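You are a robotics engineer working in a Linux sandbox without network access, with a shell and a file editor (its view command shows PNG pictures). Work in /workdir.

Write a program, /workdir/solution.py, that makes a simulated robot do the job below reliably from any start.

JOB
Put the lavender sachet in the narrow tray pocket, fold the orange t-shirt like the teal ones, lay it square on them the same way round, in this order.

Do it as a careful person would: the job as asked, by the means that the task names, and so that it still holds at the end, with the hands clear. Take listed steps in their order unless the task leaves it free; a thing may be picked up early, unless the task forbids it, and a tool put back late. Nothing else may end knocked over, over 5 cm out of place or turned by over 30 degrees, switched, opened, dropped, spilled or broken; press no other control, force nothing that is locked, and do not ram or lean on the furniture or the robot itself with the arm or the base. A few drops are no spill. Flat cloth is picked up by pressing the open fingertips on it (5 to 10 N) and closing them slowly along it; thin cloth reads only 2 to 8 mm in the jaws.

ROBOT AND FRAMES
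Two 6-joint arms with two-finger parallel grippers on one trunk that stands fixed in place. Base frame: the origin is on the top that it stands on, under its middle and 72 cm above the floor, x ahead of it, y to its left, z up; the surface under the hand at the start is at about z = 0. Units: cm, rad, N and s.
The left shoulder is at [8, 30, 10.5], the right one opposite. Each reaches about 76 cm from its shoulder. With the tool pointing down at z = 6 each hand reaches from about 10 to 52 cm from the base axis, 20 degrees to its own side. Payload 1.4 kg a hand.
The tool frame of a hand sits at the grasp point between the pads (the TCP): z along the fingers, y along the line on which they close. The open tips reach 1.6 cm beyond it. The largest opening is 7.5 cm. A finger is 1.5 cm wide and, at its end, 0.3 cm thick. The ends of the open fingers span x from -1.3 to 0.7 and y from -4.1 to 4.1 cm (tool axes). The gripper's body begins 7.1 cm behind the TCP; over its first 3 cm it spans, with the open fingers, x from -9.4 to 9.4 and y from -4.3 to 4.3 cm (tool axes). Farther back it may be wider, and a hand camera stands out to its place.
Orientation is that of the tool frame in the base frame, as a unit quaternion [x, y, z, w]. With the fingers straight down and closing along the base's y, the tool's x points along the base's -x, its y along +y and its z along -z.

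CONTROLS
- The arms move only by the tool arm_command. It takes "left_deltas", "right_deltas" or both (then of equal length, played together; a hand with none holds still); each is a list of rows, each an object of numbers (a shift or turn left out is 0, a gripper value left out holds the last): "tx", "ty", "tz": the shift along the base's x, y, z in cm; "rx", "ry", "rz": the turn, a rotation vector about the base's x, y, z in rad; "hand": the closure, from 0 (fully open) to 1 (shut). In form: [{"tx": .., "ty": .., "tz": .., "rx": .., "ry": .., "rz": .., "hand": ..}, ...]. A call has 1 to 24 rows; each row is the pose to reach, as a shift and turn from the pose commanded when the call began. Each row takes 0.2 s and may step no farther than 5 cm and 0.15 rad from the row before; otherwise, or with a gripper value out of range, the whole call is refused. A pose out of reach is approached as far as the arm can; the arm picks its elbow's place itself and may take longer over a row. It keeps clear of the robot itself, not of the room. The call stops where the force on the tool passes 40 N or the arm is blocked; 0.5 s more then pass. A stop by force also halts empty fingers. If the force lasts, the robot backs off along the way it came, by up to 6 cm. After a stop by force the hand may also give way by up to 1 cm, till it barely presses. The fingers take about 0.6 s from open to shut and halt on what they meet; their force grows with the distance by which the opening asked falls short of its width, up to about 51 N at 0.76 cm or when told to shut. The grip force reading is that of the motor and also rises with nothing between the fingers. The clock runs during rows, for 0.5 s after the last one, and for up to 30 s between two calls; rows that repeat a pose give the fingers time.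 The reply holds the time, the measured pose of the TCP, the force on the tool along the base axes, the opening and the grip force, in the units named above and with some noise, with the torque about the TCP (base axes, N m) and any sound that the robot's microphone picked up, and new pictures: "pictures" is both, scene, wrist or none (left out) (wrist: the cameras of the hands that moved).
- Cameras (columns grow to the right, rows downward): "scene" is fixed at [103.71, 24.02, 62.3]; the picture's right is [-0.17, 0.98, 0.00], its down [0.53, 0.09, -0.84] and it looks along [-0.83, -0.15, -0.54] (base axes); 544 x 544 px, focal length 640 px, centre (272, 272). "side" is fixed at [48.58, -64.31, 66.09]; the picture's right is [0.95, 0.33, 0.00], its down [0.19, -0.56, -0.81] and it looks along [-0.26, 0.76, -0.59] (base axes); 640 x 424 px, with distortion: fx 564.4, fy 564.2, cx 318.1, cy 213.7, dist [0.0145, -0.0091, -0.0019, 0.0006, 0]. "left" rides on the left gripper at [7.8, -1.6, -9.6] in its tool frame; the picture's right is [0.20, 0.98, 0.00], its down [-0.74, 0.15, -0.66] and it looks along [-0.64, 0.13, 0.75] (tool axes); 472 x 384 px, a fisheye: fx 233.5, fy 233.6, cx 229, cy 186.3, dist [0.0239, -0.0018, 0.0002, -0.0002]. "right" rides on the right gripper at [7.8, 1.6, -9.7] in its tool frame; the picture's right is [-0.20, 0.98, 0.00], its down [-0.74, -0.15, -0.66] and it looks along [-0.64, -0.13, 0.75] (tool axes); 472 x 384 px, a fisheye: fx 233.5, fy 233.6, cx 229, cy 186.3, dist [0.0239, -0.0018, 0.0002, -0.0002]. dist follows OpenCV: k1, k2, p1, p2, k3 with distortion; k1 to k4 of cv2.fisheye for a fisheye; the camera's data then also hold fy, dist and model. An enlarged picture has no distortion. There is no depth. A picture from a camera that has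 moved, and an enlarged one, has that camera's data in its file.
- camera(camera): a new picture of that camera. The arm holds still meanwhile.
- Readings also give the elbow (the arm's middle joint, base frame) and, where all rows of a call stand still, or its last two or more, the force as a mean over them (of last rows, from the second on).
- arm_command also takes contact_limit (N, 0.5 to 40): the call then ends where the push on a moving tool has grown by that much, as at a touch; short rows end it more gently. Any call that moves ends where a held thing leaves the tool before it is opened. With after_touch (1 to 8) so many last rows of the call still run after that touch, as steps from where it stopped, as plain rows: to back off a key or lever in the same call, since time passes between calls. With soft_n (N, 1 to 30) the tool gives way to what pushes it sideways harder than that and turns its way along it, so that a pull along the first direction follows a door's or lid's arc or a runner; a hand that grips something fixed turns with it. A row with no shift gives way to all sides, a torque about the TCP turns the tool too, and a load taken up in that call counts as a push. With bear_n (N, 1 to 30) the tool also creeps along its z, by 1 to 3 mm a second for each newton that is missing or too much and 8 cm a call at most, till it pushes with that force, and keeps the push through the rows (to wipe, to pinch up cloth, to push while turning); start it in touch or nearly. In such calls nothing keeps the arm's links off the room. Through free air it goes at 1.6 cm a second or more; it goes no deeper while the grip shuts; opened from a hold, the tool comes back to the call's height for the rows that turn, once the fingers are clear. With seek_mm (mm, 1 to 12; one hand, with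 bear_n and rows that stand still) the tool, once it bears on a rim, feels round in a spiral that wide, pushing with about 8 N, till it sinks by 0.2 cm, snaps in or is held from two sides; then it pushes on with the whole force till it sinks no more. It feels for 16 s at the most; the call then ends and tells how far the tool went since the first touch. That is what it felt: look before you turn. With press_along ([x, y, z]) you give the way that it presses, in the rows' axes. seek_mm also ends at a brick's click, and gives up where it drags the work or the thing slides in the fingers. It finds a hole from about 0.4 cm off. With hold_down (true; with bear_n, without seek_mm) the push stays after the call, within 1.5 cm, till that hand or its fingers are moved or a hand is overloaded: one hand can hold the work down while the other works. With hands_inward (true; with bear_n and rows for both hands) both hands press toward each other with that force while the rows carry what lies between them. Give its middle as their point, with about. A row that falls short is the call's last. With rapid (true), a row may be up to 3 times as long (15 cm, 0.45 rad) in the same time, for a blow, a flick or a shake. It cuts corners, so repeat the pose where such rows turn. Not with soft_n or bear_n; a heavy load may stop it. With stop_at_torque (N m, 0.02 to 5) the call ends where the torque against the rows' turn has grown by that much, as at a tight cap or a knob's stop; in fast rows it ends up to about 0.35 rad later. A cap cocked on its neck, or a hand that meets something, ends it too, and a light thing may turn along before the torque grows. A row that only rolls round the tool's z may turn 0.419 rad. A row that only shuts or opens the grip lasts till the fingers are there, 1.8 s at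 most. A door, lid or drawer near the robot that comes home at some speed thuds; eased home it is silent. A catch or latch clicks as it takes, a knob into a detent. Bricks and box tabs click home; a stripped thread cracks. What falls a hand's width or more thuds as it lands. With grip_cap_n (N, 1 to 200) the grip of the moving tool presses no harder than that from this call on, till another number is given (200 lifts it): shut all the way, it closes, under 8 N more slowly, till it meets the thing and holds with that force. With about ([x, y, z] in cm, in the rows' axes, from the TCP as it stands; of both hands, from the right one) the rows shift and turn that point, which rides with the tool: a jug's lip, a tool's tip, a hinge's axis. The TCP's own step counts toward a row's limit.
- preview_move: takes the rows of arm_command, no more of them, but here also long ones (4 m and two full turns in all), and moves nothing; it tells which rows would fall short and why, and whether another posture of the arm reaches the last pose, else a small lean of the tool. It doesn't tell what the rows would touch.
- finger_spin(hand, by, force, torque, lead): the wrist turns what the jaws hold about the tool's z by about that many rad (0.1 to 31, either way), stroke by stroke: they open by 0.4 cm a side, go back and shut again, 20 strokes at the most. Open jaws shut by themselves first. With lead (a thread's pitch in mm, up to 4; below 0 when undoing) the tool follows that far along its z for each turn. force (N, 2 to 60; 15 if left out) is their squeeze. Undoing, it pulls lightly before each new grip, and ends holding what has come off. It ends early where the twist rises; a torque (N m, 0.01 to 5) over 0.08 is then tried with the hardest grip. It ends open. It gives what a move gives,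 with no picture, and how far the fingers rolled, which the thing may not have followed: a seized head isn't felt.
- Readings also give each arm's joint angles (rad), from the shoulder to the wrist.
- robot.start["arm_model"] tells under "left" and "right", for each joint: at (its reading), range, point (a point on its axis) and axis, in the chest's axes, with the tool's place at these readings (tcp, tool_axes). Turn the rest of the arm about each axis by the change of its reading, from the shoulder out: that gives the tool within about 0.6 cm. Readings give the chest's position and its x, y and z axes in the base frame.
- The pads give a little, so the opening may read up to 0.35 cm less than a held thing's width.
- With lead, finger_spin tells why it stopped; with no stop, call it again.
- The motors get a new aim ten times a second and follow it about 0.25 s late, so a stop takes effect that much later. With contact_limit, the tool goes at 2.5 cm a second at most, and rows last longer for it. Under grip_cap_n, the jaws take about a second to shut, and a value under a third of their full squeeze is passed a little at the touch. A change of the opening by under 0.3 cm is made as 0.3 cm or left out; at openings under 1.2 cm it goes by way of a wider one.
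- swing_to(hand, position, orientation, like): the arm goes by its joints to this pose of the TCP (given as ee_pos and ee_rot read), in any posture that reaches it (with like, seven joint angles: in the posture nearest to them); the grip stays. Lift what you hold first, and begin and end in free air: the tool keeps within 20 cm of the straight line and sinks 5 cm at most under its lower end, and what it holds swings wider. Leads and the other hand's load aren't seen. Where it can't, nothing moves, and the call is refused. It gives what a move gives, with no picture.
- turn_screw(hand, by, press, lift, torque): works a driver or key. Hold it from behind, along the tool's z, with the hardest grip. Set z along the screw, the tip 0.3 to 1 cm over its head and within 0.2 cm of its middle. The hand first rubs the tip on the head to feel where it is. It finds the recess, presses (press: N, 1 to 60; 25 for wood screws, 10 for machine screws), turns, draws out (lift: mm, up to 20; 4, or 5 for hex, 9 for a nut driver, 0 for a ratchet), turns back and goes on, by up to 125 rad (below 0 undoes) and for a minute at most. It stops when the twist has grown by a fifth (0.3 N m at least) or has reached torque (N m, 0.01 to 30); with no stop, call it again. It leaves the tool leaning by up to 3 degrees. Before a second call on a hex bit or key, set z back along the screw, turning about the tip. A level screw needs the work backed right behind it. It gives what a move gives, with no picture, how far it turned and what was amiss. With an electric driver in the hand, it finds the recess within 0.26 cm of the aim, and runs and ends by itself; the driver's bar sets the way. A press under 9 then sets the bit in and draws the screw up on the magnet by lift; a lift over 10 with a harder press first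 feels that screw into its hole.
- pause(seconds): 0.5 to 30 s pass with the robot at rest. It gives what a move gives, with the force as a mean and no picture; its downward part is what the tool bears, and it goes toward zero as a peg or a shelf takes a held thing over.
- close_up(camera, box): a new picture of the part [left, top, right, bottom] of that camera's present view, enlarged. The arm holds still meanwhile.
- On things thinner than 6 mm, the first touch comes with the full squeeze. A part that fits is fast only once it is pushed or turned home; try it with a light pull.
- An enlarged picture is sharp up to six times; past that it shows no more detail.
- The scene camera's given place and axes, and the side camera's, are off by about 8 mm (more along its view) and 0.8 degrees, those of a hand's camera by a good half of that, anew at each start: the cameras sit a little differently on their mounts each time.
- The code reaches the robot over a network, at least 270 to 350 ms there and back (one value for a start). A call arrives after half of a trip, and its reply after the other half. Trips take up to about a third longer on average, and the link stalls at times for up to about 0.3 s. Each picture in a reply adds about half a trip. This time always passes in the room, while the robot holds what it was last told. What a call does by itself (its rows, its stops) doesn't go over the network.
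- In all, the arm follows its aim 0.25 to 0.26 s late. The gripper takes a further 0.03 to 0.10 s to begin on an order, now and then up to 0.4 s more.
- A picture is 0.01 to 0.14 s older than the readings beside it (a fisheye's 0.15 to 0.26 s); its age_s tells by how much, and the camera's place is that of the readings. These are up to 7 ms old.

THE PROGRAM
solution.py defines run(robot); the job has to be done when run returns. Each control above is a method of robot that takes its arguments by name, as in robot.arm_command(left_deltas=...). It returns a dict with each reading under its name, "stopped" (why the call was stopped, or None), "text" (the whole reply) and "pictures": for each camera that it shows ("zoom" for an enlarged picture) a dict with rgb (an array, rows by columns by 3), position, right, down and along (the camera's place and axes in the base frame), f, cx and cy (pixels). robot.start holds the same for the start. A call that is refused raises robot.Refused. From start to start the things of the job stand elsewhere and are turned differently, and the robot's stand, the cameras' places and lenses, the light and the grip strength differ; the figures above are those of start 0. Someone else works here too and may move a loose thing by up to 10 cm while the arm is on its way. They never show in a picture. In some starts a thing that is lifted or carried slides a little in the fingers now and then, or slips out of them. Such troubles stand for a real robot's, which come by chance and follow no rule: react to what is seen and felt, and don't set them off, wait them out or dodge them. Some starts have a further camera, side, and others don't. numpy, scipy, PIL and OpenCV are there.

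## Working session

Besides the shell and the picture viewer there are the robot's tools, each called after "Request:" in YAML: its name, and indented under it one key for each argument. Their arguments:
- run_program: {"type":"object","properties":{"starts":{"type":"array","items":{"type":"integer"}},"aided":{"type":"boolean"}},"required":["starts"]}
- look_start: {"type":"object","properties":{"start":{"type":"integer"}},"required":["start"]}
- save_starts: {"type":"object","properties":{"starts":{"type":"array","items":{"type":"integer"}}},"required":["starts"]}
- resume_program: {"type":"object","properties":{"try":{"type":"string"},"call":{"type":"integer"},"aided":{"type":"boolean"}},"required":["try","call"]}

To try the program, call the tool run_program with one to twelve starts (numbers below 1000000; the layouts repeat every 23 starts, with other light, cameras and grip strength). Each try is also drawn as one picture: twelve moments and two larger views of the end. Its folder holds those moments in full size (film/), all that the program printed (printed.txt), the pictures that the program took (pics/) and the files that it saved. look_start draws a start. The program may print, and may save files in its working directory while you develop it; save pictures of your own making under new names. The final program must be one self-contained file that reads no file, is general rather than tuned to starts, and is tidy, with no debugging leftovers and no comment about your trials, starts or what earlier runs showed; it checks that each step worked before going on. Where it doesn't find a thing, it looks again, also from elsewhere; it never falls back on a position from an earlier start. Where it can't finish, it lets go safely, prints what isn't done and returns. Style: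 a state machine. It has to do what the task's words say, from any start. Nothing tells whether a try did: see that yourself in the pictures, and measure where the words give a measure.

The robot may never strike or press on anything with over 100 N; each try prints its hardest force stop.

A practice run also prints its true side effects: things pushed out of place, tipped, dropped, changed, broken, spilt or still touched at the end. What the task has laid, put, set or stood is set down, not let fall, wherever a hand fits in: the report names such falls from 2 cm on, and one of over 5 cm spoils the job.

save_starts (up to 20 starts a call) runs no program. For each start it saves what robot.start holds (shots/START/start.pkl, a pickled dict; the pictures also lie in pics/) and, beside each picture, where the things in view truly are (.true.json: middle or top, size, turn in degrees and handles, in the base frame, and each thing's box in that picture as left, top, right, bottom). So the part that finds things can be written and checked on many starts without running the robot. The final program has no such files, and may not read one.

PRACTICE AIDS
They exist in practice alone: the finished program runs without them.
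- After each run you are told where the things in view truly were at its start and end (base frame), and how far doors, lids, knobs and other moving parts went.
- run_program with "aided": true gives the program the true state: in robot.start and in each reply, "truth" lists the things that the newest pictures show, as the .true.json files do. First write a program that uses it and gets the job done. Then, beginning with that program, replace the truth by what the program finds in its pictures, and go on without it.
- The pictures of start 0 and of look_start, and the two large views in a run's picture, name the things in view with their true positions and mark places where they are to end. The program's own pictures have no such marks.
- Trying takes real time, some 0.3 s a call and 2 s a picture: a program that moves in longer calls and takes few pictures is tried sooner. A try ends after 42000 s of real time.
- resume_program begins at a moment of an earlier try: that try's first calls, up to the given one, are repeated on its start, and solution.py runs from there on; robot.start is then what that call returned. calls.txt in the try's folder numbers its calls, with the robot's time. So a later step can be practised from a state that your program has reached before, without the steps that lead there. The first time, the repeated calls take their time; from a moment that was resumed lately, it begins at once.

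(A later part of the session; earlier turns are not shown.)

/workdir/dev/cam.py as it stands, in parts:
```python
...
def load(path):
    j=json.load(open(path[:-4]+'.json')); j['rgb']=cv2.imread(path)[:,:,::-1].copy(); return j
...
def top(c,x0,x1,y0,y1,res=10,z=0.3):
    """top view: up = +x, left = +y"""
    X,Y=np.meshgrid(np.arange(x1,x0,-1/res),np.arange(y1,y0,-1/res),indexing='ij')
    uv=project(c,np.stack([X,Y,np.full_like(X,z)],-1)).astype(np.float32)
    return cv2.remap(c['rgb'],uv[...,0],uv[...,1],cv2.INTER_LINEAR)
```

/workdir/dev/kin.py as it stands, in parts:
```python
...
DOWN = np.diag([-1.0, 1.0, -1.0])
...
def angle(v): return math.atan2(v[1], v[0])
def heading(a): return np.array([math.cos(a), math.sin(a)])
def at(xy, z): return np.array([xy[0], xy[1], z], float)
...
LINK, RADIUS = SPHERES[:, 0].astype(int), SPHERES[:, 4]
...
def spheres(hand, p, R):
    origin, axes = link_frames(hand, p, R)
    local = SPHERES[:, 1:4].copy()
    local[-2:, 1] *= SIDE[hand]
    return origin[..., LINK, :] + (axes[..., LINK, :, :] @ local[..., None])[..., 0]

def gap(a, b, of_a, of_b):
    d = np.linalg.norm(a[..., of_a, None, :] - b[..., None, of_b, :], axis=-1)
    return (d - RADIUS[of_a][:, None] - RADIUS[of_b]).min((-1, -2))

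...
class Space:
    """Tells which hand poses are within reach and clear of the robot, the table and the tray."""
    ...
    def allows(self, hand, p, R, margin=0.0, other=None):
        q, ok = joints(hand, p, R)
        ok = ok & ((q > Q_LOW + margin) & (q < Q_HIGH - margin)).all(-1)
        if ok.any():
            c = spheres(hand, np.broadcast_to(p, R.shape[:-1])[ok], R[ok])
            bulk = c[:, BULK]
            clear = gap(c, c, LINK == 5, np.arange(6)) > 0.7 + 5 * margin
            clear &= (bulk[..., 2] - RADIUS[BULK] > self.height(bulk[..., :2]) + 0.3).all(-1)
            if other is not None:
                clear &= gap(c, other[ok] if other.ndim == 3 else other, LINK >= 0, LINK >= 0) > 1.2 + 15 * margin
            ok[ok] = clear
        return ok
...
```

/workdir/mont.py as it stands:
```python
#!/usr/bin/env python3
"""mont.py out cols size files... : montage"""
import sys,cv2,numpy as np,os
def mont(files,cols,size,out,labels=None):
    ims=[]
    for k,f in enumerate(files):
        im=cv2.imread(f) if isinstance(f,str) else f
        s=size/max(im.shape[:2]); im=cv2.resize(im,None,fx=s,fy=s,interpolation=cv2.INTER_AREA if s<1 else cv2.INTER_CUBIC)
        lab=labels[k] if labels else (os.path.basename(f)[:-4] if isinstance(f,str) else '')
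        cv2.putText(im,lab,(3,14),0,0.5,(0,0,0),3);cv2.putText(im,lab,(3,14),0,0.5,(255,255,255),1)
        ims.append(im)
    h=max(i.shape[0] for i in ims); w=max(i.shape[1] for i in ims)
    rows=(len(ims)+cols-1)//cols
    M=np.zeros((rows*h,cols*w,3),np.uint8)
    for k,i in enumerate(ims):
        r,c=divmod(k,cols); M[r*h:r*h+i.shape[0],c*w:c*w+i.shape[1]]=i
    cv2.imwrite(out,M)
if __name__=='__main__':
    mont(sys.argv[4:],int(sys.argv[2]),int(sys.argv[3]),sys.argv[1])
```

View /tmp/a.png

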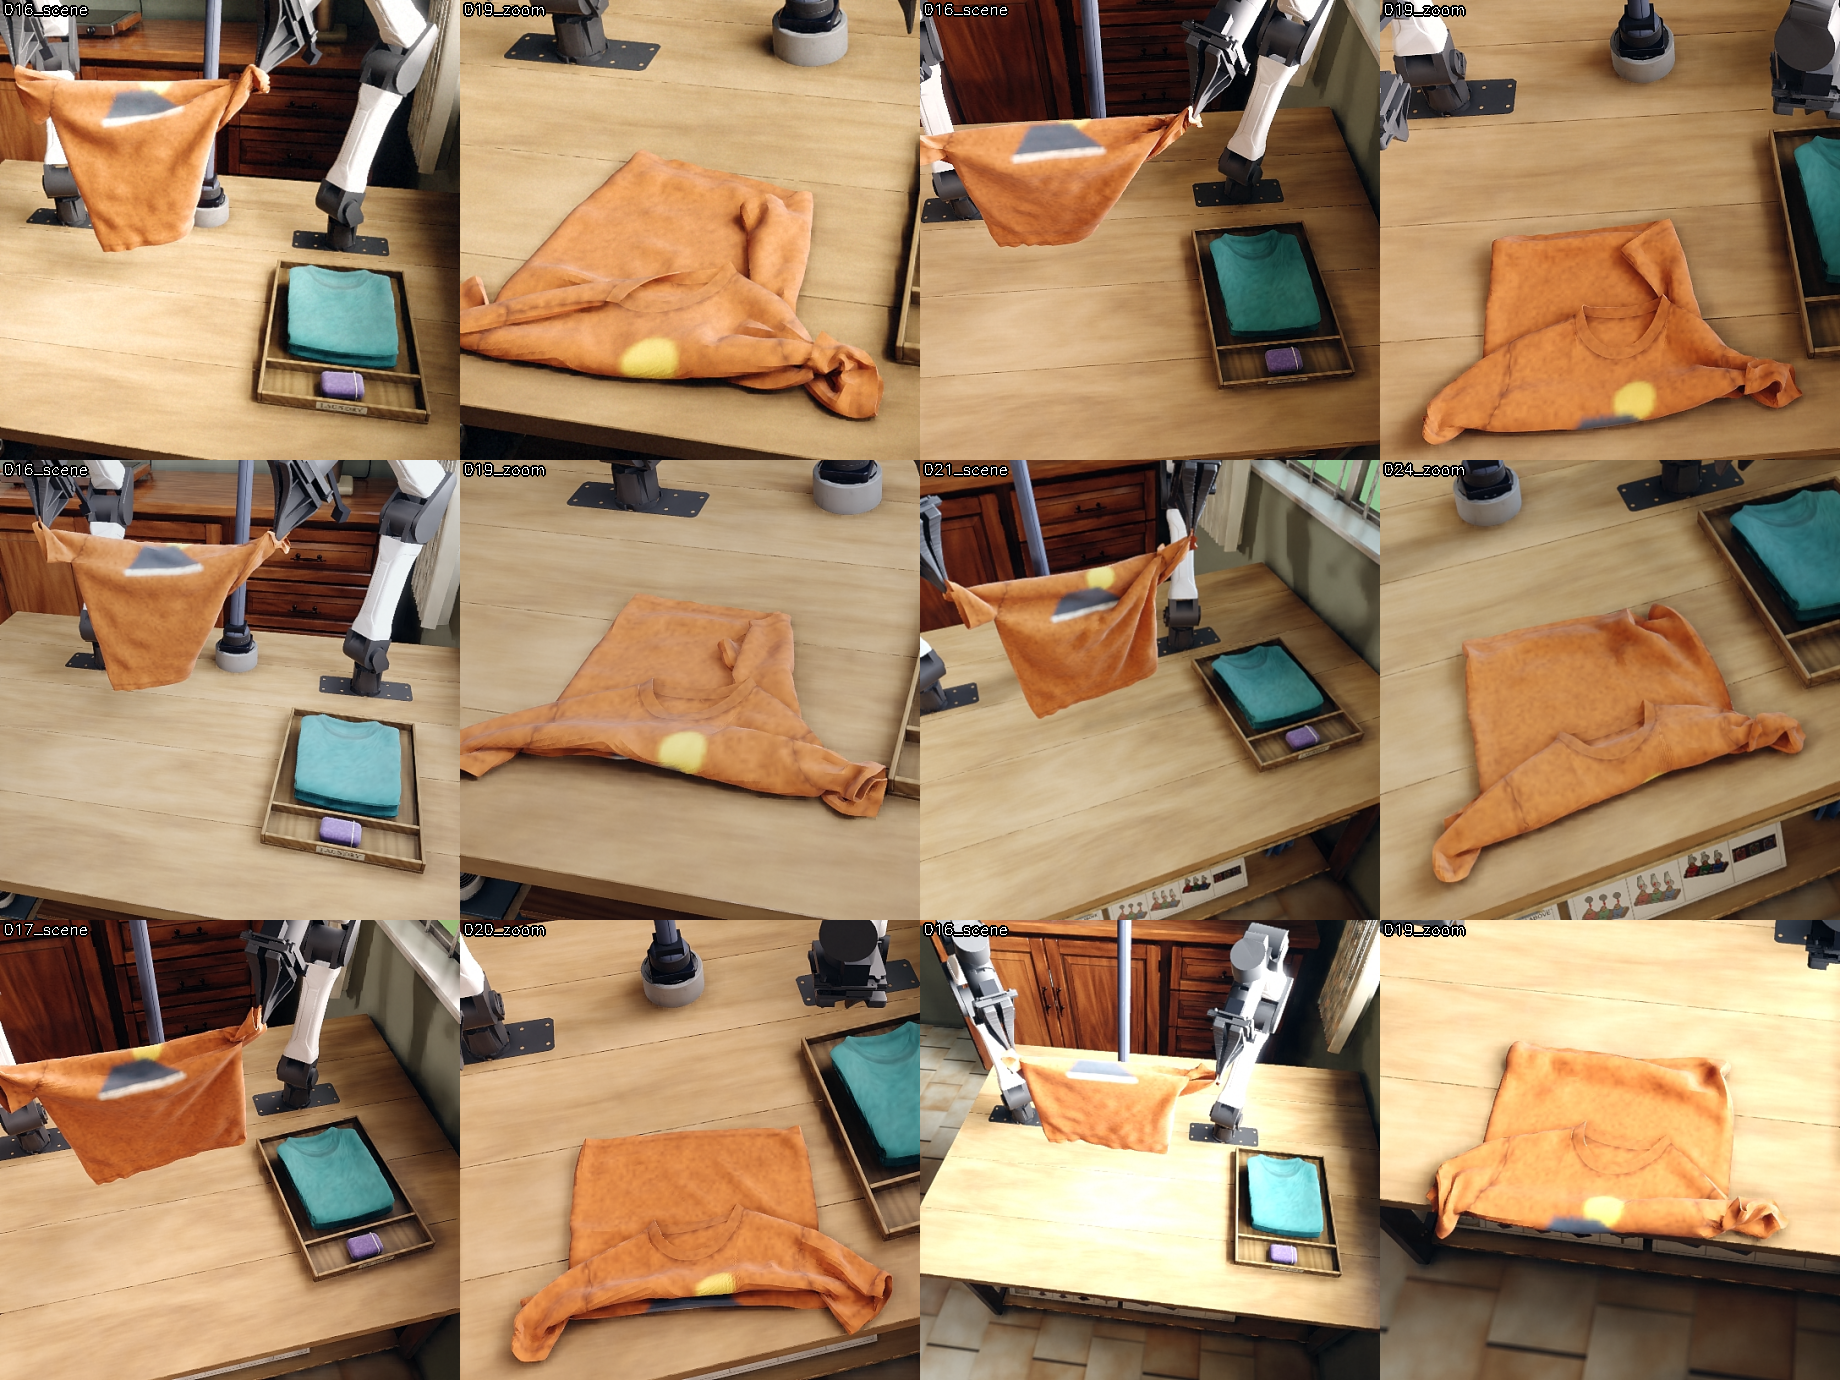

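```bash
cd /workdir && cat dev/cam.py dev/topview.py && python - <<'E'
import sys,json,numpy as np,cv2
sys.path.insert(0,'dev')
import cam
import inspect
E
```

```text
import json,numpy as np,cv2
def load(path):
    j=json.load(open(path[:-4]+'.json')); j['rgb']=cv2.imread(path)[:,:,::-1].copy(); return j
def project(c,P):
    d=np.asarray(P,float)-c['position']; x,y,z=d@np.array(c['right']),d@np.array(c['down']),d@np.array(c['along'])
    k=c.get('dist'); fy=c.get('fy',c['f'])
    if k is not None and len(k)==4:
        r=np.hypot(x,y); t=np.arctan2(r,z); s=t*(1+k[0]*t**2+k[1]*t**4+k[2]*t**6+k[3]*t**8)/np.maximum(r,1e-9); x,y=x*s,y*s
    else:
        x,y=x/z,y/z
        if k is not None:
            r2=x*x+y*y; s=1+k[0]*r2+k[1]*r2**2+k[4]*r2**3; x,y=x*s+2*k[2]*x*y+k[3]*(r2+2*x*x),y*s+k[2]*(r2+2*y*y)+2*k[3]*x*y
    return np.stack([c['cx']+c['f']*x,c['cy']+fy*y],-1)
def top(c,x0,x1,y0,y1,res=10,z=0.3):
    """top view: up = +x, left = +y"""
    X,Y=np.meshgrid(np.arange(x1,x0,-1/res),np.arange(y1,y0,-1/res),indexing='ij')
    uv=project(c,np.stack([X,Y,np.full_like(X,z)],-1)).astype(np.float32)
    return cv2.remap(c['rgb'],uv[...,0],uv[...,1],cv2.INTER_LINEAR)
import sys,json,glob,numpy as np,cv2
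sys.path.insert(0,'/workdir/dev'); import cam
def truths(d): return [(l.split()[1],float(l.split()[2]),json.loads(l[l.index('{'):])) for l in open(d+'/log.txt') if l.startswith('TRUTH')]
def view(png,t=None,box=(8,68,-38,22),res=10,z=.5):
    c=cam.load(png); x0,x1,y0,y1=box; im=cam.top(c,x0,x1,y0,y1,res,z)[:,:,::-1].copy(); px=lambda p:(int((y1-p[1])*res),int((x1-p[0])*res))
    for x in range(int(x0//5*5+5),int(x1),5):
        for y in range(int(y0//5*5+5),int(y1),5): cv2.circle(im,px((x,y)),1,(0,0,0),-1)
    if t:
        for p in t['own_corners']: cv2.circle(im,px(p),4,(255,0,0),1)
        if 'neck' in t: cv2.circle(im,px(t['neck']),4,(0,255,0),1)
    return im
if __name__=='__main__':
    ims=[]
    for n in (5,3,11):
        d=f'runs/010_start{n}'; T=dict((a,c) for a,b,c in truths(d)); t=T.get('flat'); print(n,t and (t['own_corners'],t['neck']))
        ims.append(view(d+'/pics/025_zoom.png',t))
    cv2.imwrite('/tmp/a.png',np.hstack(ims))
```

```bash
cd /workdir && python - <<'E'
import sys,json,numpy as np,cv2
sys.path.insert(0,'dev')
import cam
ims=[]
for n in range(23):
    c=cam.load(f'shots/{n}/pics/000_scene.png'); im=cam.top(c,0,80,-50,80,2.6,0)[:,:,::-1].copy()
    T=json.load(open(f'shots/{n}/pics/000_scene.true.json'))['things']
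    t=[x for x in T if x['name']=='laundry tray'][0]['centre']
    px=lambda x,y:(int((80-y)*2.6),int((80-x)*2.6))
    cv2.line(im,px(t[0]+28,80),px(t[0]+28,-50),(0,0,255),1); cv2.line(im,px(0,t[1]+30),px(80,t[1]+30),(0,0,255),1)
    cv2.putText(im,f'{n} {t[0]},{t[1]}',(2,14),0,.5,(255,255,255),1); ims.append(im)
ims.append(ims[0]*0)
cv2.imwrite('/tmp/a.png',np.vstack([np.hstack(ims[i:i+6]) for i in range(0,24,6)]))
E
```

```text
(no output)
```

View /tmp/a.png

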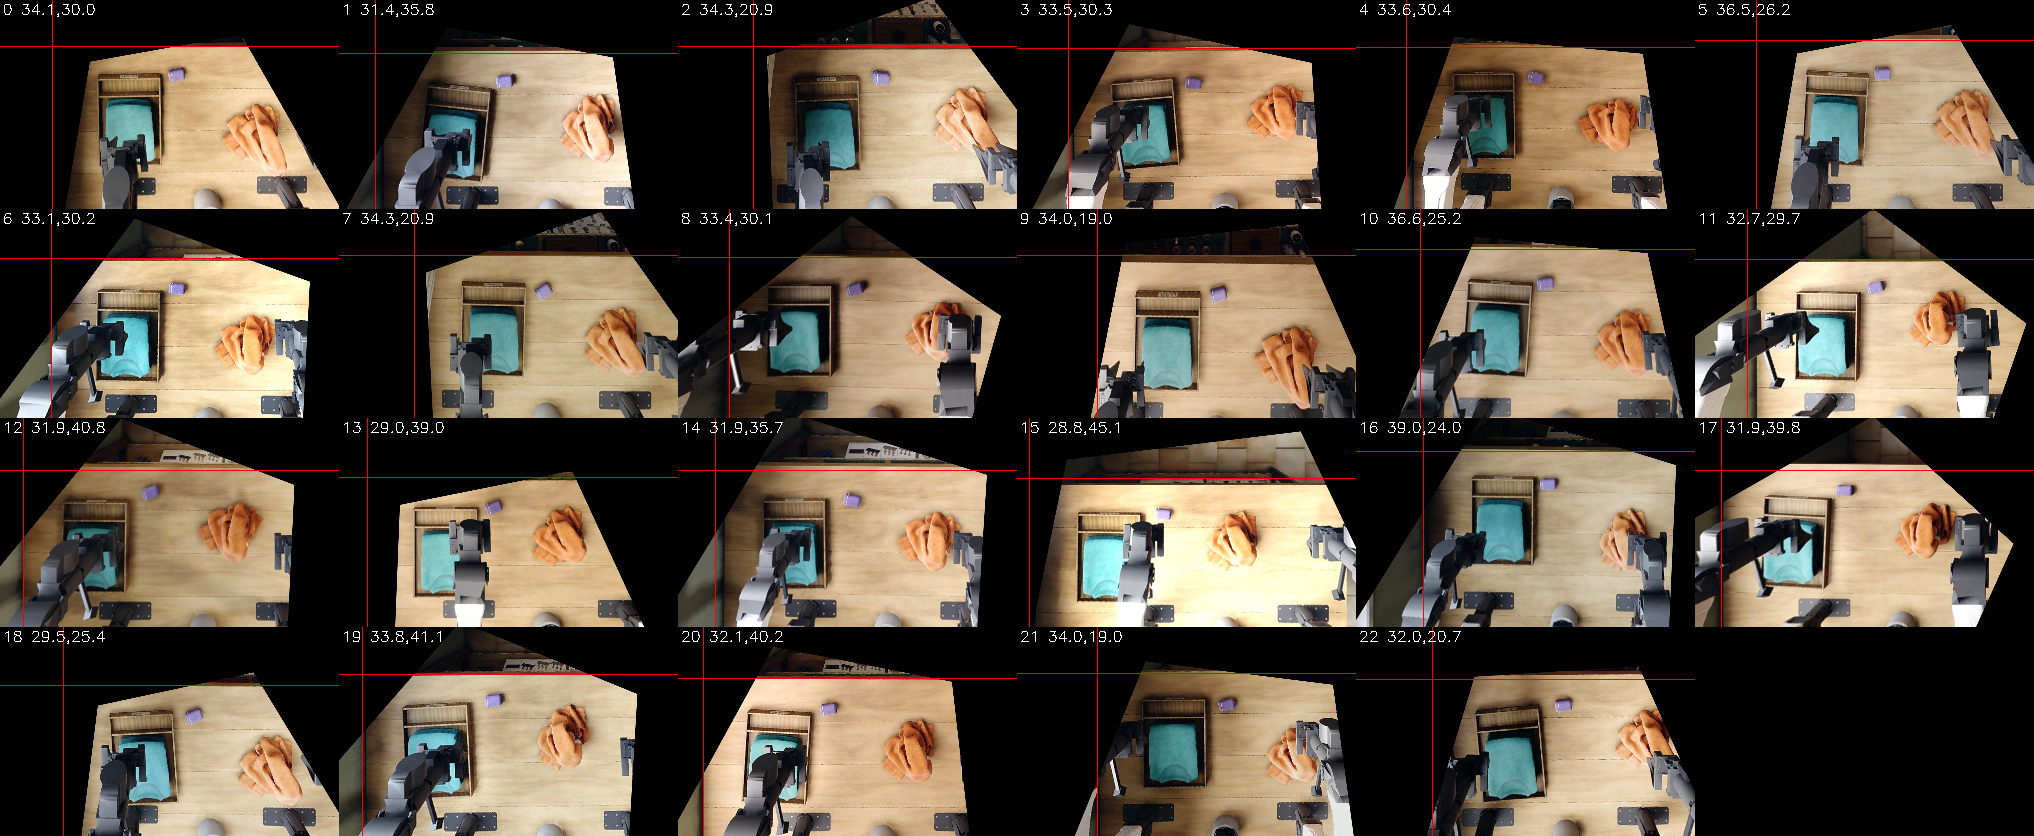

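```bash
cd /workdir && python - <<'E'
s=open('dev/kin.py').read()
s=s.replace("""            clear = gap(c, c, LINK == 5, np.arange(6)) > 0.7 + 5 * margin
""","""            clear = gap(c, c, LINK == 5, np.arange(6)) > 1.3 + 15 * margin
            clear &= (np.linalg.norm(c[..., :2], axis=-1) - RADIUS > np.where(c[..., 2] - RADIUS < 10, 6.0, 3.5)).all(-1)
""")
open('dev/kin.py','w').write(s)
E
cat > dev/feas.py <<'E'
import sys,json; sys.path.insert(0,'/workdir/dev')
from kin import *
EDGE={0:62,1:62,2:62,3:62,4:62,5:67,6:62,7:62,8:62,9:60,10:67,11:62,12:62,13:59,14:62,15:54.5,16:67,17:62,18:59,19:62,20:62,21:62,22:62}
def layout(n):
    T=json.load(open(f'/workdir/shots/{n}/pics/000_scene.true.json'))['things']
    tray=[x for x in T if x['name']=='laundry tray'][0]; pile=max((t for t in T if 'teal' in t['name']), key=lambda t: t['centre'][2])
    pu=heading(math.radians(pile['yaw']-90)); S=Space(); pc=np.array(pile['centre'][:2])
    S.blocks=[(np.array(tray['centre'][:2]),pu,33.6,24,2.4),(pc,pu,22.9,18.9,4.8)]
    return S,pc,pu,float(np.clip(tray['centre'][1]-33,-17,3)),min(22,EDGE[n]-41.5)
def opts(S,h,p,yaws,tilts=np.arange(-.2,.81,.1)):
    Y,T=(v.ravel() for v in np.meshgrid(np.radians(yaws),tilts)); R=Rot.from_euler('ZY',np.c_[Y,-T]).as_matrix()@DOWN
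    ok=S.allows(h,p-[0,0,1.1],R,.03)&S.allows(h,p+[0,0,3],R,.03); return np.degrees(Y[ok]).round(),T[ok],R[ok]
def pair(S,pl,pr,yl,yr):
    a=opts(S,'left',pl,yl); b=opts(S,'right',pr,yr)
    if not len(a[0]) or not len(b[0]): return '  no '+('L' if not len(a[0]) else 'R')+' '*9
    g=gap(spheres('left',pl,a[2])[:,None],spheres('right',pr,b[2])[None],LINK>=0,LINK>=0)
    c=np.minimum(g,3.5)-.5*abs(a[1])[:,None]-.5*abs(b[1]); i,j=np.unravel_index(c.argmax(),g.shape)
    return f'{g[i,j]:4.1f} {a[1][i]:4.1f} {b[1][j]:4.1f} '
if __name__=='__main__':
  print('side folds: Lopt1 | Ropt1 (end,diag) | Ropt2')
  for n in range(23):
    S,pc,pu,yc,xh=layout(n); P=lambda s,y,z=0:np.array([xh+s,yc+y,z])
    print(f'{n:2d} yc{yc:5.1f} xh{xh:5.1f} |',pair(S,P(30,17.5),P(1,13.8),[0,-10,10],[65]),'|',pair(S,P(1,-13.8),P(30,-17.5),[-90],[0,10,-10]),pair(S,P(1,-13.8),P(30,-17.5),[-65],[0,10,-10]),pair(S,P(1,-13.8),P(30,-17.5),[-45],[0,10,-10]),'|',pair(S,P(30,-17.5),P(1,-13.8),[-45,-35],[-45,-20,0,20]))
  for name in ('pick','place'):
    print(name); combos=[(0,0),(0,90),(45,90),(45,115),(-70,90),(-90,90),(0,65)]; print(' '*3,*[f'{str(c):15s}' for c in combos])
    for n in range(23):
        S,pc,pu,yc,xh=layout(n); pa=np.array([-pu[1],pu[0]]); d=math.degrees(angle(pu)) if name=='place' else 0
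        P=(lambda s,y:np.array([xh+s,yc+y,0])) if name=='pick' else (lambda s,y:at(pc+(s-10.3)*pu+y*pa,7))
        pos=lambda a,sg:P(3.5,8*sg) if a==0 else P(2,7*sg)
        print(f'{n:2d} ',*[pair(S,pos(l,1),pos(r,-1),[l+d],[r+d]) for l,r in combos])
E
python dev/feas.py
```

```text
side folds: Lopt1 | Ropt1 (end,diag) | Ropt2
 0 yc -3.0 xh 20.5 |  4.2  0.4  0.1  |  3.6  0.6  0.1   4.0  0.2  0.5   4.2  0.2  0.5  |   no L         
 1 yc  2.8 xh 20.5 |  4.1  0.5  0.2  |  3.5  0.0  0.5   3.9  0.0  0.5   3.6  0.0  0.4  |  4.6  0.7  0.1 
 2 yc-12.1 xh 20.5 |  3.5  0.3  0.1  |  3.5  0.7  0.7   2.6  0.5  0.7   0.2  0.6  0.7  |   no L         
 3 yc -2.7 xh 20.5 |  4.2  0.4  0.1  |  3.6  0.6  0.1   4.1  0.2  0.5   4.3  0.2  0.5  |   no L         
 4 yc -2.6 xh 20.5 |  4.1  0.4  0.1  |  3.7  0.6  0.1   4.2  0.2  0.5   4.4  0.2  0.5  |   no L         
 5 yc -6.8 xh 22.0 |  3.8  0.4  0.0  |  3.7  0.6  0.3   3.5  0.4  0.5   4.2  0.4  0.7  |   no L         
 6 yc -2.8 xh 20.5 |  4.2  0.4  0.1  |  3.6  0.6  0.1   4.1  0.2  0.5   4.3  0.2  0.5  |   no L         
 7 yc-12.1 xh 20.5 |  3.5  0.3  0.1  |  3.5  0.7  0.7   2.6  0.5  0.7   0.2  0.6  0.7  |   no L         
 8 yc -2.9 xh 20.5 |  4.2  0.4  0.1  |  3.5  0.6  0.1   4.1  0.2  0.5   4.3  0.2  0.5  |   no L         
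 9 yc-14.0 xh 18.5 |  4.3  0.3  0.0  |  1.3  0.7  0.7   0.5  0.7  0.7  -1.6  0.7  0.0  |   no L         
10 yc -7.8 xh 22.0 |  3.9  0.4  0.0  |  4.6  0.4  0.5   4.1  0.4  0.6   4.0  0.4  0.7  |   no L         
11 yc -3.3 xh 20.5 |  3.5  0.4  0.0  |  3.6  0.2  0.5   3.9  0.2  0.5   4.1  0.2  0.5  |   no L         
12 yc  3.0 xh 20.5 |  4.0  0.5  0.2  |  3.6  0.0  0.5   4.0  0.0  0.5   3.7  0.0  0.4  |  4.6  0.7  0.1 
13 yc  3.0 xh 17.5 |  5.4  0.0  0.7  |  4.9  0.5  0.0   3.7  0.0  0.4   3.5  0.0  0.3  |  5.7  0.6  0.0 
14 yc  2.7 xh 20.5 |  4.1  0.5  0.2  |  3.6  0.1  0.4   3.9  0.0  0.5   3.6  0.0  0.4  |  4.5  0.7  0.1 
15 yc  3.0 xh 13.0 |  3.5  0.0  0.6  |  3.8  0.4  0.0   3.7  0.3  0.4   3.8 -0.1  0.4  |  8.2  0.5  0.0 
16 yc -9.0 xh 22.0 |  3.6  0.4  0.0  |  4.6  0.5  0.5   3.9  0.4  0.6   2.7  0.5  0.7  |   no L         
17 yc  3.0 xh 20.5 |  4.0  0.5  0.2  |  3.6  0.0  0.5   4.0  0.0  0.5   3.7  0.0  0.4  |  4.6  0.7  0.1 
18 yc -7.6 xh 17.5 |  4.0  0.3  0.0  |  3.5  0.7  0.3   3.2  0.7  0.7   1.5  0.7  0.0  |   no L         
19 yc  3.0 xh 20.5 |  4.0  0.5  0.2  |  3.6  0.0  0.5   4.0  0.0  0.5   3.7  0.0  0.4  |  4.6  0.7  0.1 
20 yc  3.0 xh 20.5 |  4.0  0.5  0.2  |  3.6  0.0  0.5   4.0  0.0  0.5   3.7  0.0  0.4  |  4.6  0.7  0.1 
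21 yc-14.0 xh 20.5 |  5.0  0.4  0.0  |  2.9  0.7  0.7   1.8  0.6  0.7  -0.9  0.7  0.7  |   no L         
22 yc-12.3 xh 20.5 |  4.8  0.4  0.0  |  3.5  0.7  0.7   2.5  0.5  0.7   0.2  0.6  0.7  |   no L         
pick
    (0, 0)          (0, 90)         (45, 90)        (45, 115)       (-70, 90)       (-90, 90)       (0, 65)        
 0   4.1  0.0  0.6   4.6 -0.1  0.4   3.6 -0.1  0.6   4.1  0.0  0.6   3.8  0.6  0.3   4.2  0.2  0.7   4.0  0.0  0.4 
 1   3.7 -0.1  0.5   4.1  0.0  0.4   3.6 -0.1  0.6   4.1  0.0  0.6   3.6  0.6  0.3   4.1  0.6  0.3   3.8  0.0  0.4 
 2   3.7 -0.2  0.3   3.8 -0.2  0.3   3.6 -0.1  0.6   4.1  0.0  0.6   3.8  0.6  0.3   3.7  0.2  0.6   1.1  0.7  0.1 
 3   4.1  0.0  0.6   4.6 -0.1  0.4   3.6 -0.1  0.6   4.1  0.0  0.6   4.2  0.2  0.7   4.2  0.2  0.7   4.1  0.0  0.4 
 4   4.1  0.0  0.6   4.6 -0.1  0.4   3.6 -0.1  0.6   4.1  0.0  0.6   3.8  0.6  0.3   4.2  0.2  0.7   4.1  0.0  0.4 
 5   3.7  0.0  0.5   4.1 -0.1  0.4   3.6 -0.1  0.6   4.1  0.0  0.6   3.5  0.1  0.7   4.9  0.2  0.7   3.5  0.0  0.4 
 6   4.1  0.0  0.6   4.6 -0.1  0.4   3.6 -0.1  0.6   4.1  0.0  0.6   3.8  0.6  0.3   4.2  0.2  0.7   4.0  0.0  0.4 
 7   3.7 -0.2  0.3   3.8 -0.2  0.3   3.6 -0.1  0.6   4.1  0.0  0.6   3.8  0.6  0.3   3.7  0.2  0.6   1.1  0.7  0.1 
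 8   4.1  0.0  0.6   4.6 -0.1  0.4   3.6 -0.1  0.6   4.1  0.0  0.6   3.8  0.6  0.3   4.2  0.2  0.7   4.0  0.0  0.4 
 9   3.6 -0.2  0.3   3.3 -0.2  0.3   1.2 -0.2  0.3   4.1  0.0  0.6   3.8  0.6  0.3   3.5  0.5  0.3   0.4  0.7 -0.1 
10   3.8  0.0  0.5   4.0 -0.1  0.4   3.6 -0.1  0.6   4.1  0.0  0.6   3.5  0.1  0.7   3.7  0.2  0.6   3.2 -0.1  0.3 
11   4.1  0.0  0.6   4.6 -0.1  0.4   3.6 -0.1  0.6   4.1  0.0  0.6   3.8  0.6  0.3   4.3  0.2  0.7   3.9  0.0  0.4 
12   3.7 -0.1  0.5   4.2  0.0  0.4   3.6 -0.1  0.6   4.1  0.0  0.6   3.6  0.6  0.3   4.1  0.6  0.3   3.8  0.0  0.4 
13   3.5  0.0  0.5   3.9  0.0  0.4   3.6 -0.1  0.6   4.1  0.0  0.6   5.0  0.3  0.7   3.5  0.7  0.2   3.6  0.0  0.4 
14   3.7 -0.1  0.5   4.1  0.0  0.4   3.6 -0.1  0.6   4.1  0.0  0.6   3.6  0.6  0.3   3.8  0.2  0.7   3.8  0.0  0.4 
15   4.0  0.5  0.0   3.6  0.0  0.4   3.6 -0.1  0.6   3.7  0.0  0.6   0.6  0.1  0.7   2.0  0.2  0.7   3.6  0.0  0.4 
16   3.6 -0.1  0.4   3.7 -0.2  0.3   3.6 -0.1  0.6   4.1  0.0  0.6   3.8  0.6  0.3   3.7  0.2  0.6   3.3 -0.2  0.3 
17   3.7 -0.1  0.5   4.2  0.0  0.4   3.6 -0.1  0.6   4.1  0.0  0.6   3.6  0.6  0.3   4.1  0.6  0.3   3.8  0.0  0.4 
18   3.7  0.5  0.0   4.8 -0.1  0.5   3.6 -0.1  0.6   4.1  0.0  0.6   4.2  0.3  0.6   4.5  0.3  0.6   0.2  0.6 -0.2 
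19   3.7 -0.1  0.5   4.2  0.0  0.4   3.6 -0.1  0.6   4.1  0.0  0.6   3.6  0.6  0.3   4.1  0.6  0.3   3.8  0.0  0.4 
20   3.7 -0.1  0.5   4.2  0.0  0.4   3.6 -0.1  0.6   4.1  0.0  0.6   3.6  0.6  0.3   4.1  0.6  0.3   3.8  0.0  0.4 
21   4.0 -0.2  0.3   3.6 -0.2  0.3   3.6 -0.1  0.6   4.1  0.0  0.6   3.8  0.6  0.3   3.7  0.2  0.6   2.2 -0.2  0.2 
22   3.7 -0.2  0.3   3.8 -0.2  0.3   3.6 -0.1  0.6   4.1  0.0  0.6   4.5  0.2  0.7   3.7  0.2  0.6   1.1  0.7  0.1 
place
    (0, 0)          (0, 90)         (45, 90)        (45, 115)       (-70, 90)       (-90, 90)       (0, 65)        
 0    no R           7.3  0.0  0.6   3.6 -0.1  0.6   5.3  0.0  0.7   4.3  0.0  0.8   4.3  0.0  0.8   7.3  0.0  0.6 
 1    no R           3.5  0.6  0.8   2.8  0.0  0.8   4.1  0.0  0.8   2.6  0.1  0.8    no L           1.3  0.8  0.8 
 2   3.9 -0.1  0.4   3.7 -0.2  0.3   3.6 -0.1  0.6   4.1  0.0  0.6   4.3  0.0  0.8   4.3  0.0  0.8   4.1 -0.2  0.3 
 3    no R           7.2  0.0  0.6   3.6 -0.1  0.6   5.3  0.0  0.7   4.3  0.0  0.8   4.3  0.0  0.8   5.8  0.0  0.5 
 4    no R           7.3  0.0  0.6   3.6 -0.1  0.6   5.3  0.0  0.7   4.3  0.0  0.8   4.3  0.0  0.8   7.3  0.0  0.6 
 5    no R           5.1  0.0  0.5   3.6 -0.1  0.6   4.1  0.0  0.6   4.3  0.0  0.8   4.3  0.0  0.8   5.7  0.0  0.5 
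 6    no R           7.3  0.0  0.6   3.6 -0.1  0.6   5.3  0.0  0.7   4.3  0.0  0.8   4.3  0.0  0.8   6.5  0.0  0.6 
 7   4.3 -0.1  0.4   3.9 -0.2  0.3   3.6 -0.1  0.6   4.1  0.0  0.6   4.3  0.0  0.8   4.3  0.0  0.8   4.6 -0.2  0.3 
 8    no R           7.2  0.0  0.6   3.6 -0.1  0.6   5.3  0.0  0.7   4.3  0.0  0.8   4.3  0.0  0.8   5.9  0.0  0.5 
 9   3.8 -0.2  0.3   3.8 -0.2  0.3   3.6 -0.1  0.6   4.1  0.0  0.6   4.3  0.0  0.8   4.3  0.0  0.8   4.1 -0.2  0.3 
10   3.8  0.1  0.8   4.4 -0.1  0.4   3.6 -0.1  0.6   4.1  0.0  0.6   4.3  0.0  0.8   4.3  0.0  0.8   3.8  0.0  0.4 
11    no R           5.5  0.0  0.5   3.6 -0.1  0.6   4.1  0.0  0.6   4.3  0.0  0.8   4.3  0.0  0.8   5.9  0.0  0.5 
12    no R            no R            no R            no R            no R            no L            no R         
13    no R           2.1  0.8  0.8   1.2  0.0  0.8    no R           0.8  0.0  0.8    no L          -0.4  0.8  0.8 
14    no R           4.3  0.0  0.7   4.1  0.0  0.7    no R           4.3  0.0  0.8   3.7 -0.1  0.8   3.5  0.3  0.7 
15    no R            no R            no R            no R            no L            no L            no R         
16   4.3  0.0  0.7   4.1 -0.1  0.4   3.6 -0.1  0.6   4.1  0.0  0.6   4.3  0.0  0.8   4.3  0.0  0.8   3.5  0.0  0.4 
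17    no R            no R            no R            no R            no R            no L            no R         
18    no L            no L            no L            no L            no L            no L            no L         
19    no R            no R            no R            no R            no R            no L            no R         
20    no R            no R            no R            no R            no R            no L            no R         
21   3.8 -0.2  0.3   3.8 -0.2  0.3   3.6 -0.1  0.6   4.1  0.0  0.6   4.3  0.0  0.8   4.3  0.0  0.8   4.1 -0.2  0.3 
22   3.6 -0.1  0.4   3.6 -0.1  0.4   3.6 -0.1  0.6   4.1  0.0  0.6   4.3  0.0  0.8   4.3  0.0  0.8   3.8 -0.2  0.3 
```

```bash
cd /workdir
python mont.py /tmp/a.png 5 400 runs/013_start5/pics/{008_left,013_right,020_right,027_left,027_right,036_left,048_left,060_left,066_left,066_right}.png runs/013_start15/pics/{008_left,013_right,020_left,027_left,027_right}.png runs/013_start14/pics/{008_left,013_right,020_left,026_left,026_right}.png
```

```text
[ WARN:0@0.093] global loadsave.cpp:275 findDecoder imread_('runs/013_start15/pics/027_left.png'): can't open/read file: check file path/integrity
Traceback (most recent call last):
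  File "/workdir/mont.py", line 19, in <module>
    mont(sys.argv[4:],int(sys.argv[2]),int(sys.argv[3]),sys.argv[1])
    ~~~~^^^^^^^^^^^^^^^^^^^^^^^^^^^^^^^^^^^^^^^^^^^^^^^^^^^^^^^^^^^^
  File "/workdir/mont.py", line 8, in mont
    s=size/max(im.shape[:2]); im=cv2.resize(im,None,fx=s,fy=s,interpolation=cv2.INTER_AREA if s<1 else cv2.INTER_CUBIC)
               ^^^^^^^^
AttributeError: 'NoneType' object has no attribute 'shape'
```

View /tmp/a.png

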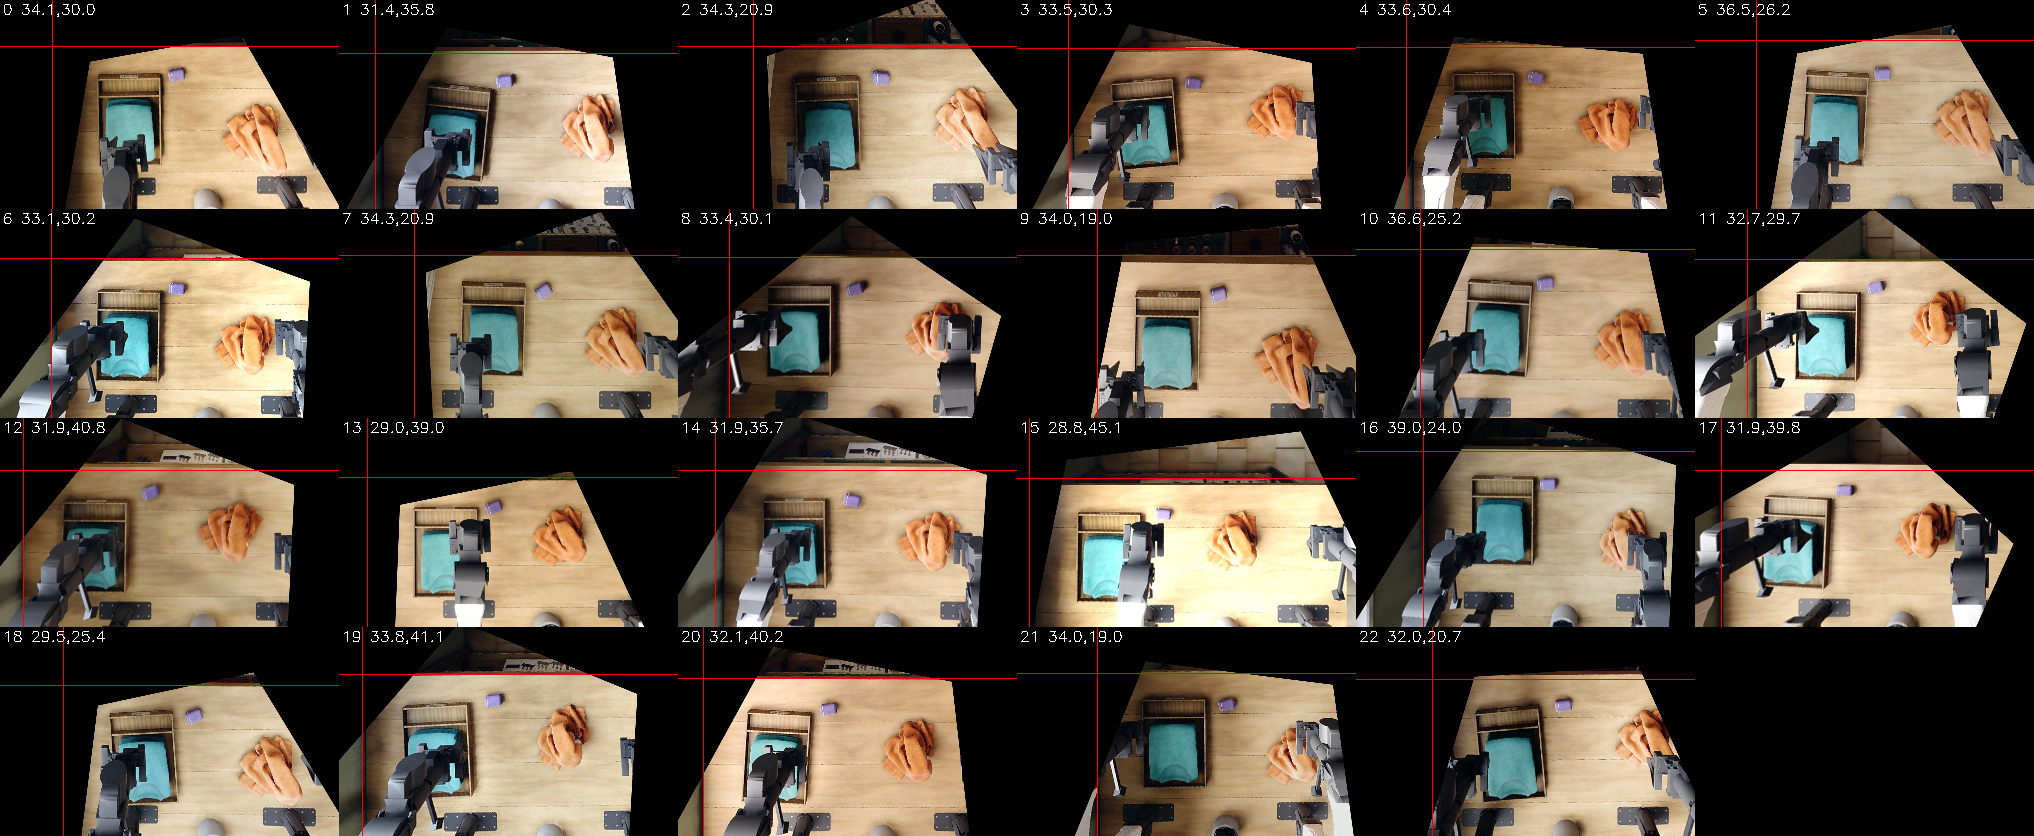

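```bash
cd /workdir && python mont.py /tmp/a.png 5 380 runs/013_start5/pics/{008_left,013_right,020_right,027_left,027_right,036_left,048_left,060_left,066_left,066_right}.png runs/013_start15/pics/{008_left,013_right,020_left,026_left,026_right}.png runs/013_start14/pics/{008_left,013_right,020_left,026_left,026_right}.png
```

```text
(no output)
```

View /tmp/a.png

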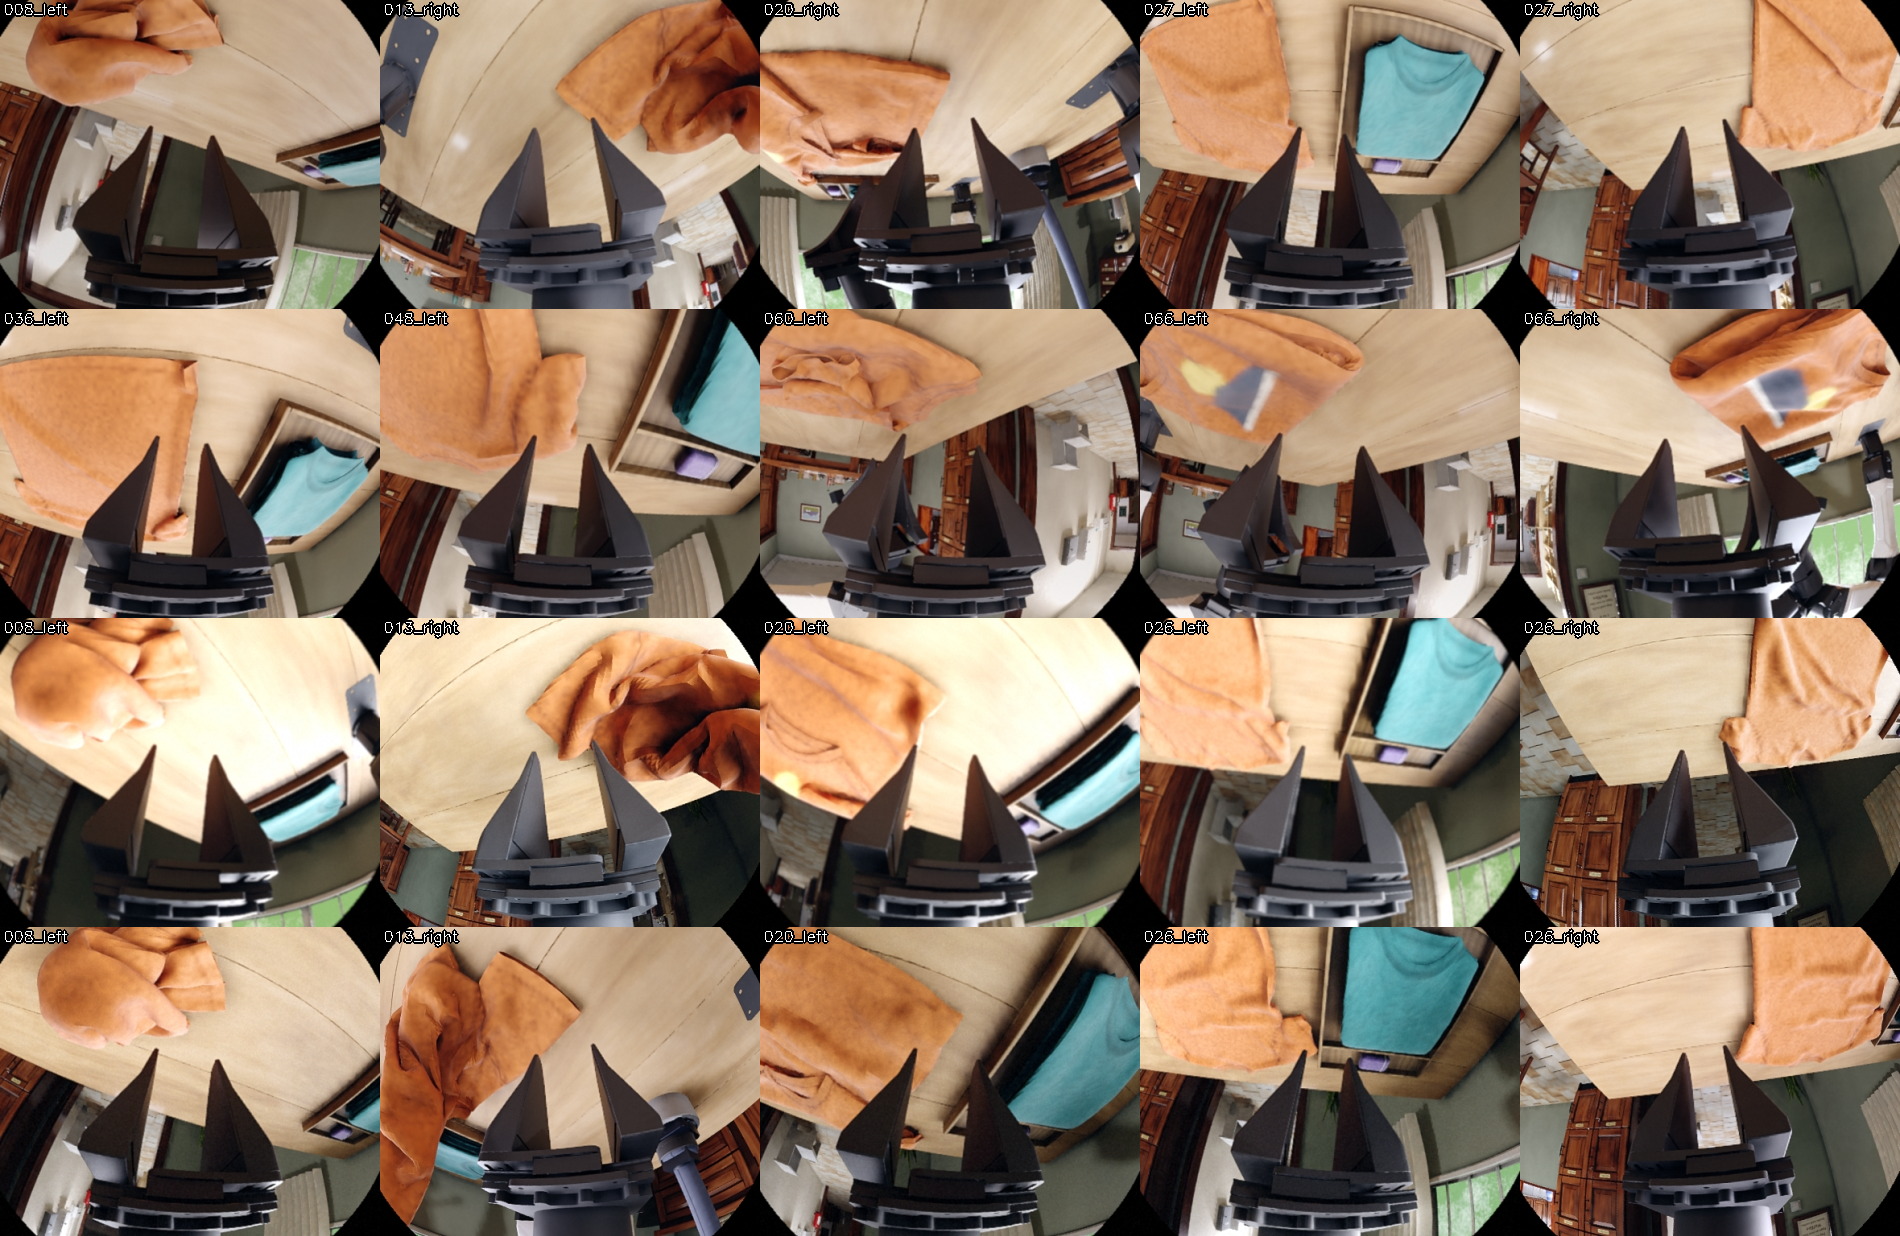

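```bash
cd /workdir && cat shots/5/pics/000_left.true.json | head -c 1500; echo; cat runs/013_start5/pics/027_left.json; echo; ls runs/013_start5/pics | grep -c true; cat runs/013_start5/pics/028_zoom.json
```

```text
{"time_s": 0.0, "things": [{"name": "lavender sachet", "centre": [53.4, 8.0, 1.1], "size": [6.2, 4.0, 2.2], "yaw": 92.0, "tilt": 0, "foot_top_z": [0.0, 2.2], "box": [39, 172, 81, 204]}, {"name": "narrow tray pocket", "top": [49.7, 25.5, 0.6], "size": [22.4, 5.8], "yaw": 87.0}, {"name": "orange t-shirt", "centre": [36.6, -24.0, 3.2], "corners": [[26.9, -19.1, 0.2], [43.1, -34.3, 0.3], [46.4, -29.6, 0.4], [32.4, -12.0, 0.8]], "top_z": 11.1, "own_corners": [[44.5, -24.0, 0.1], [37.2, -24.4, 0.1], [32.1, -13.9, 0.1], [41.7, -32.0, 0.1]], "lies_open": 0.21, "neck": [28.3, -21.3, 0.5]}, {"name": "folded teal t-shirt", "centre": [33.4, 26.1, 3.7], "size": [18.9, 22.9, 2.1], "yaw": 88.0, "tilt": 0, "foot_top_z": [2.7, 4.8], "box": [17, -73, 397, 176]}, {"name": "laundry tray", "centre": [36.5, 26.2, 1.2], "size": [24.0, 33.6, 2.4], "yaw": 87.0, "tilt": 0, "foot_top_z": [0.0, 2.4], "box": [5, -56, 457, 216]}, {"name": "folded teal t-shirt", "centre": [33.2, 26.7, 1.6], "size": [18.9, 22.9, 2.1], "yaw": 87.0, "tilt": 0, "foot_top_z": [0.4, 2.8]}]}
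{"position": [17.52, 15.76, 28.29], "right": [-0.005, 0.9942, -0.108], "down": [0.6485, 0.0855, 0.7565], "along": [0.7612, -0.0662, -0.6451], "f": 233.5, "cx": 229.0, "cy": 186.3, "fy": 233.6, "dist": [0.0239, -0.0018, 0.0002, -0.0002], "model": "fisheye", "age_s": 0.24}
0
{"position": [104.22, 18.6, 63.14], "right": [-0.1822, 0.9833, 0.0], "down": [0.5501, 0.1019, -0.8288], "along": [-0.815, -0.151, -0.5595], "f": 1048.2, "cx": 462.4, "cy": 124.1, "age_s": 0.111}
```

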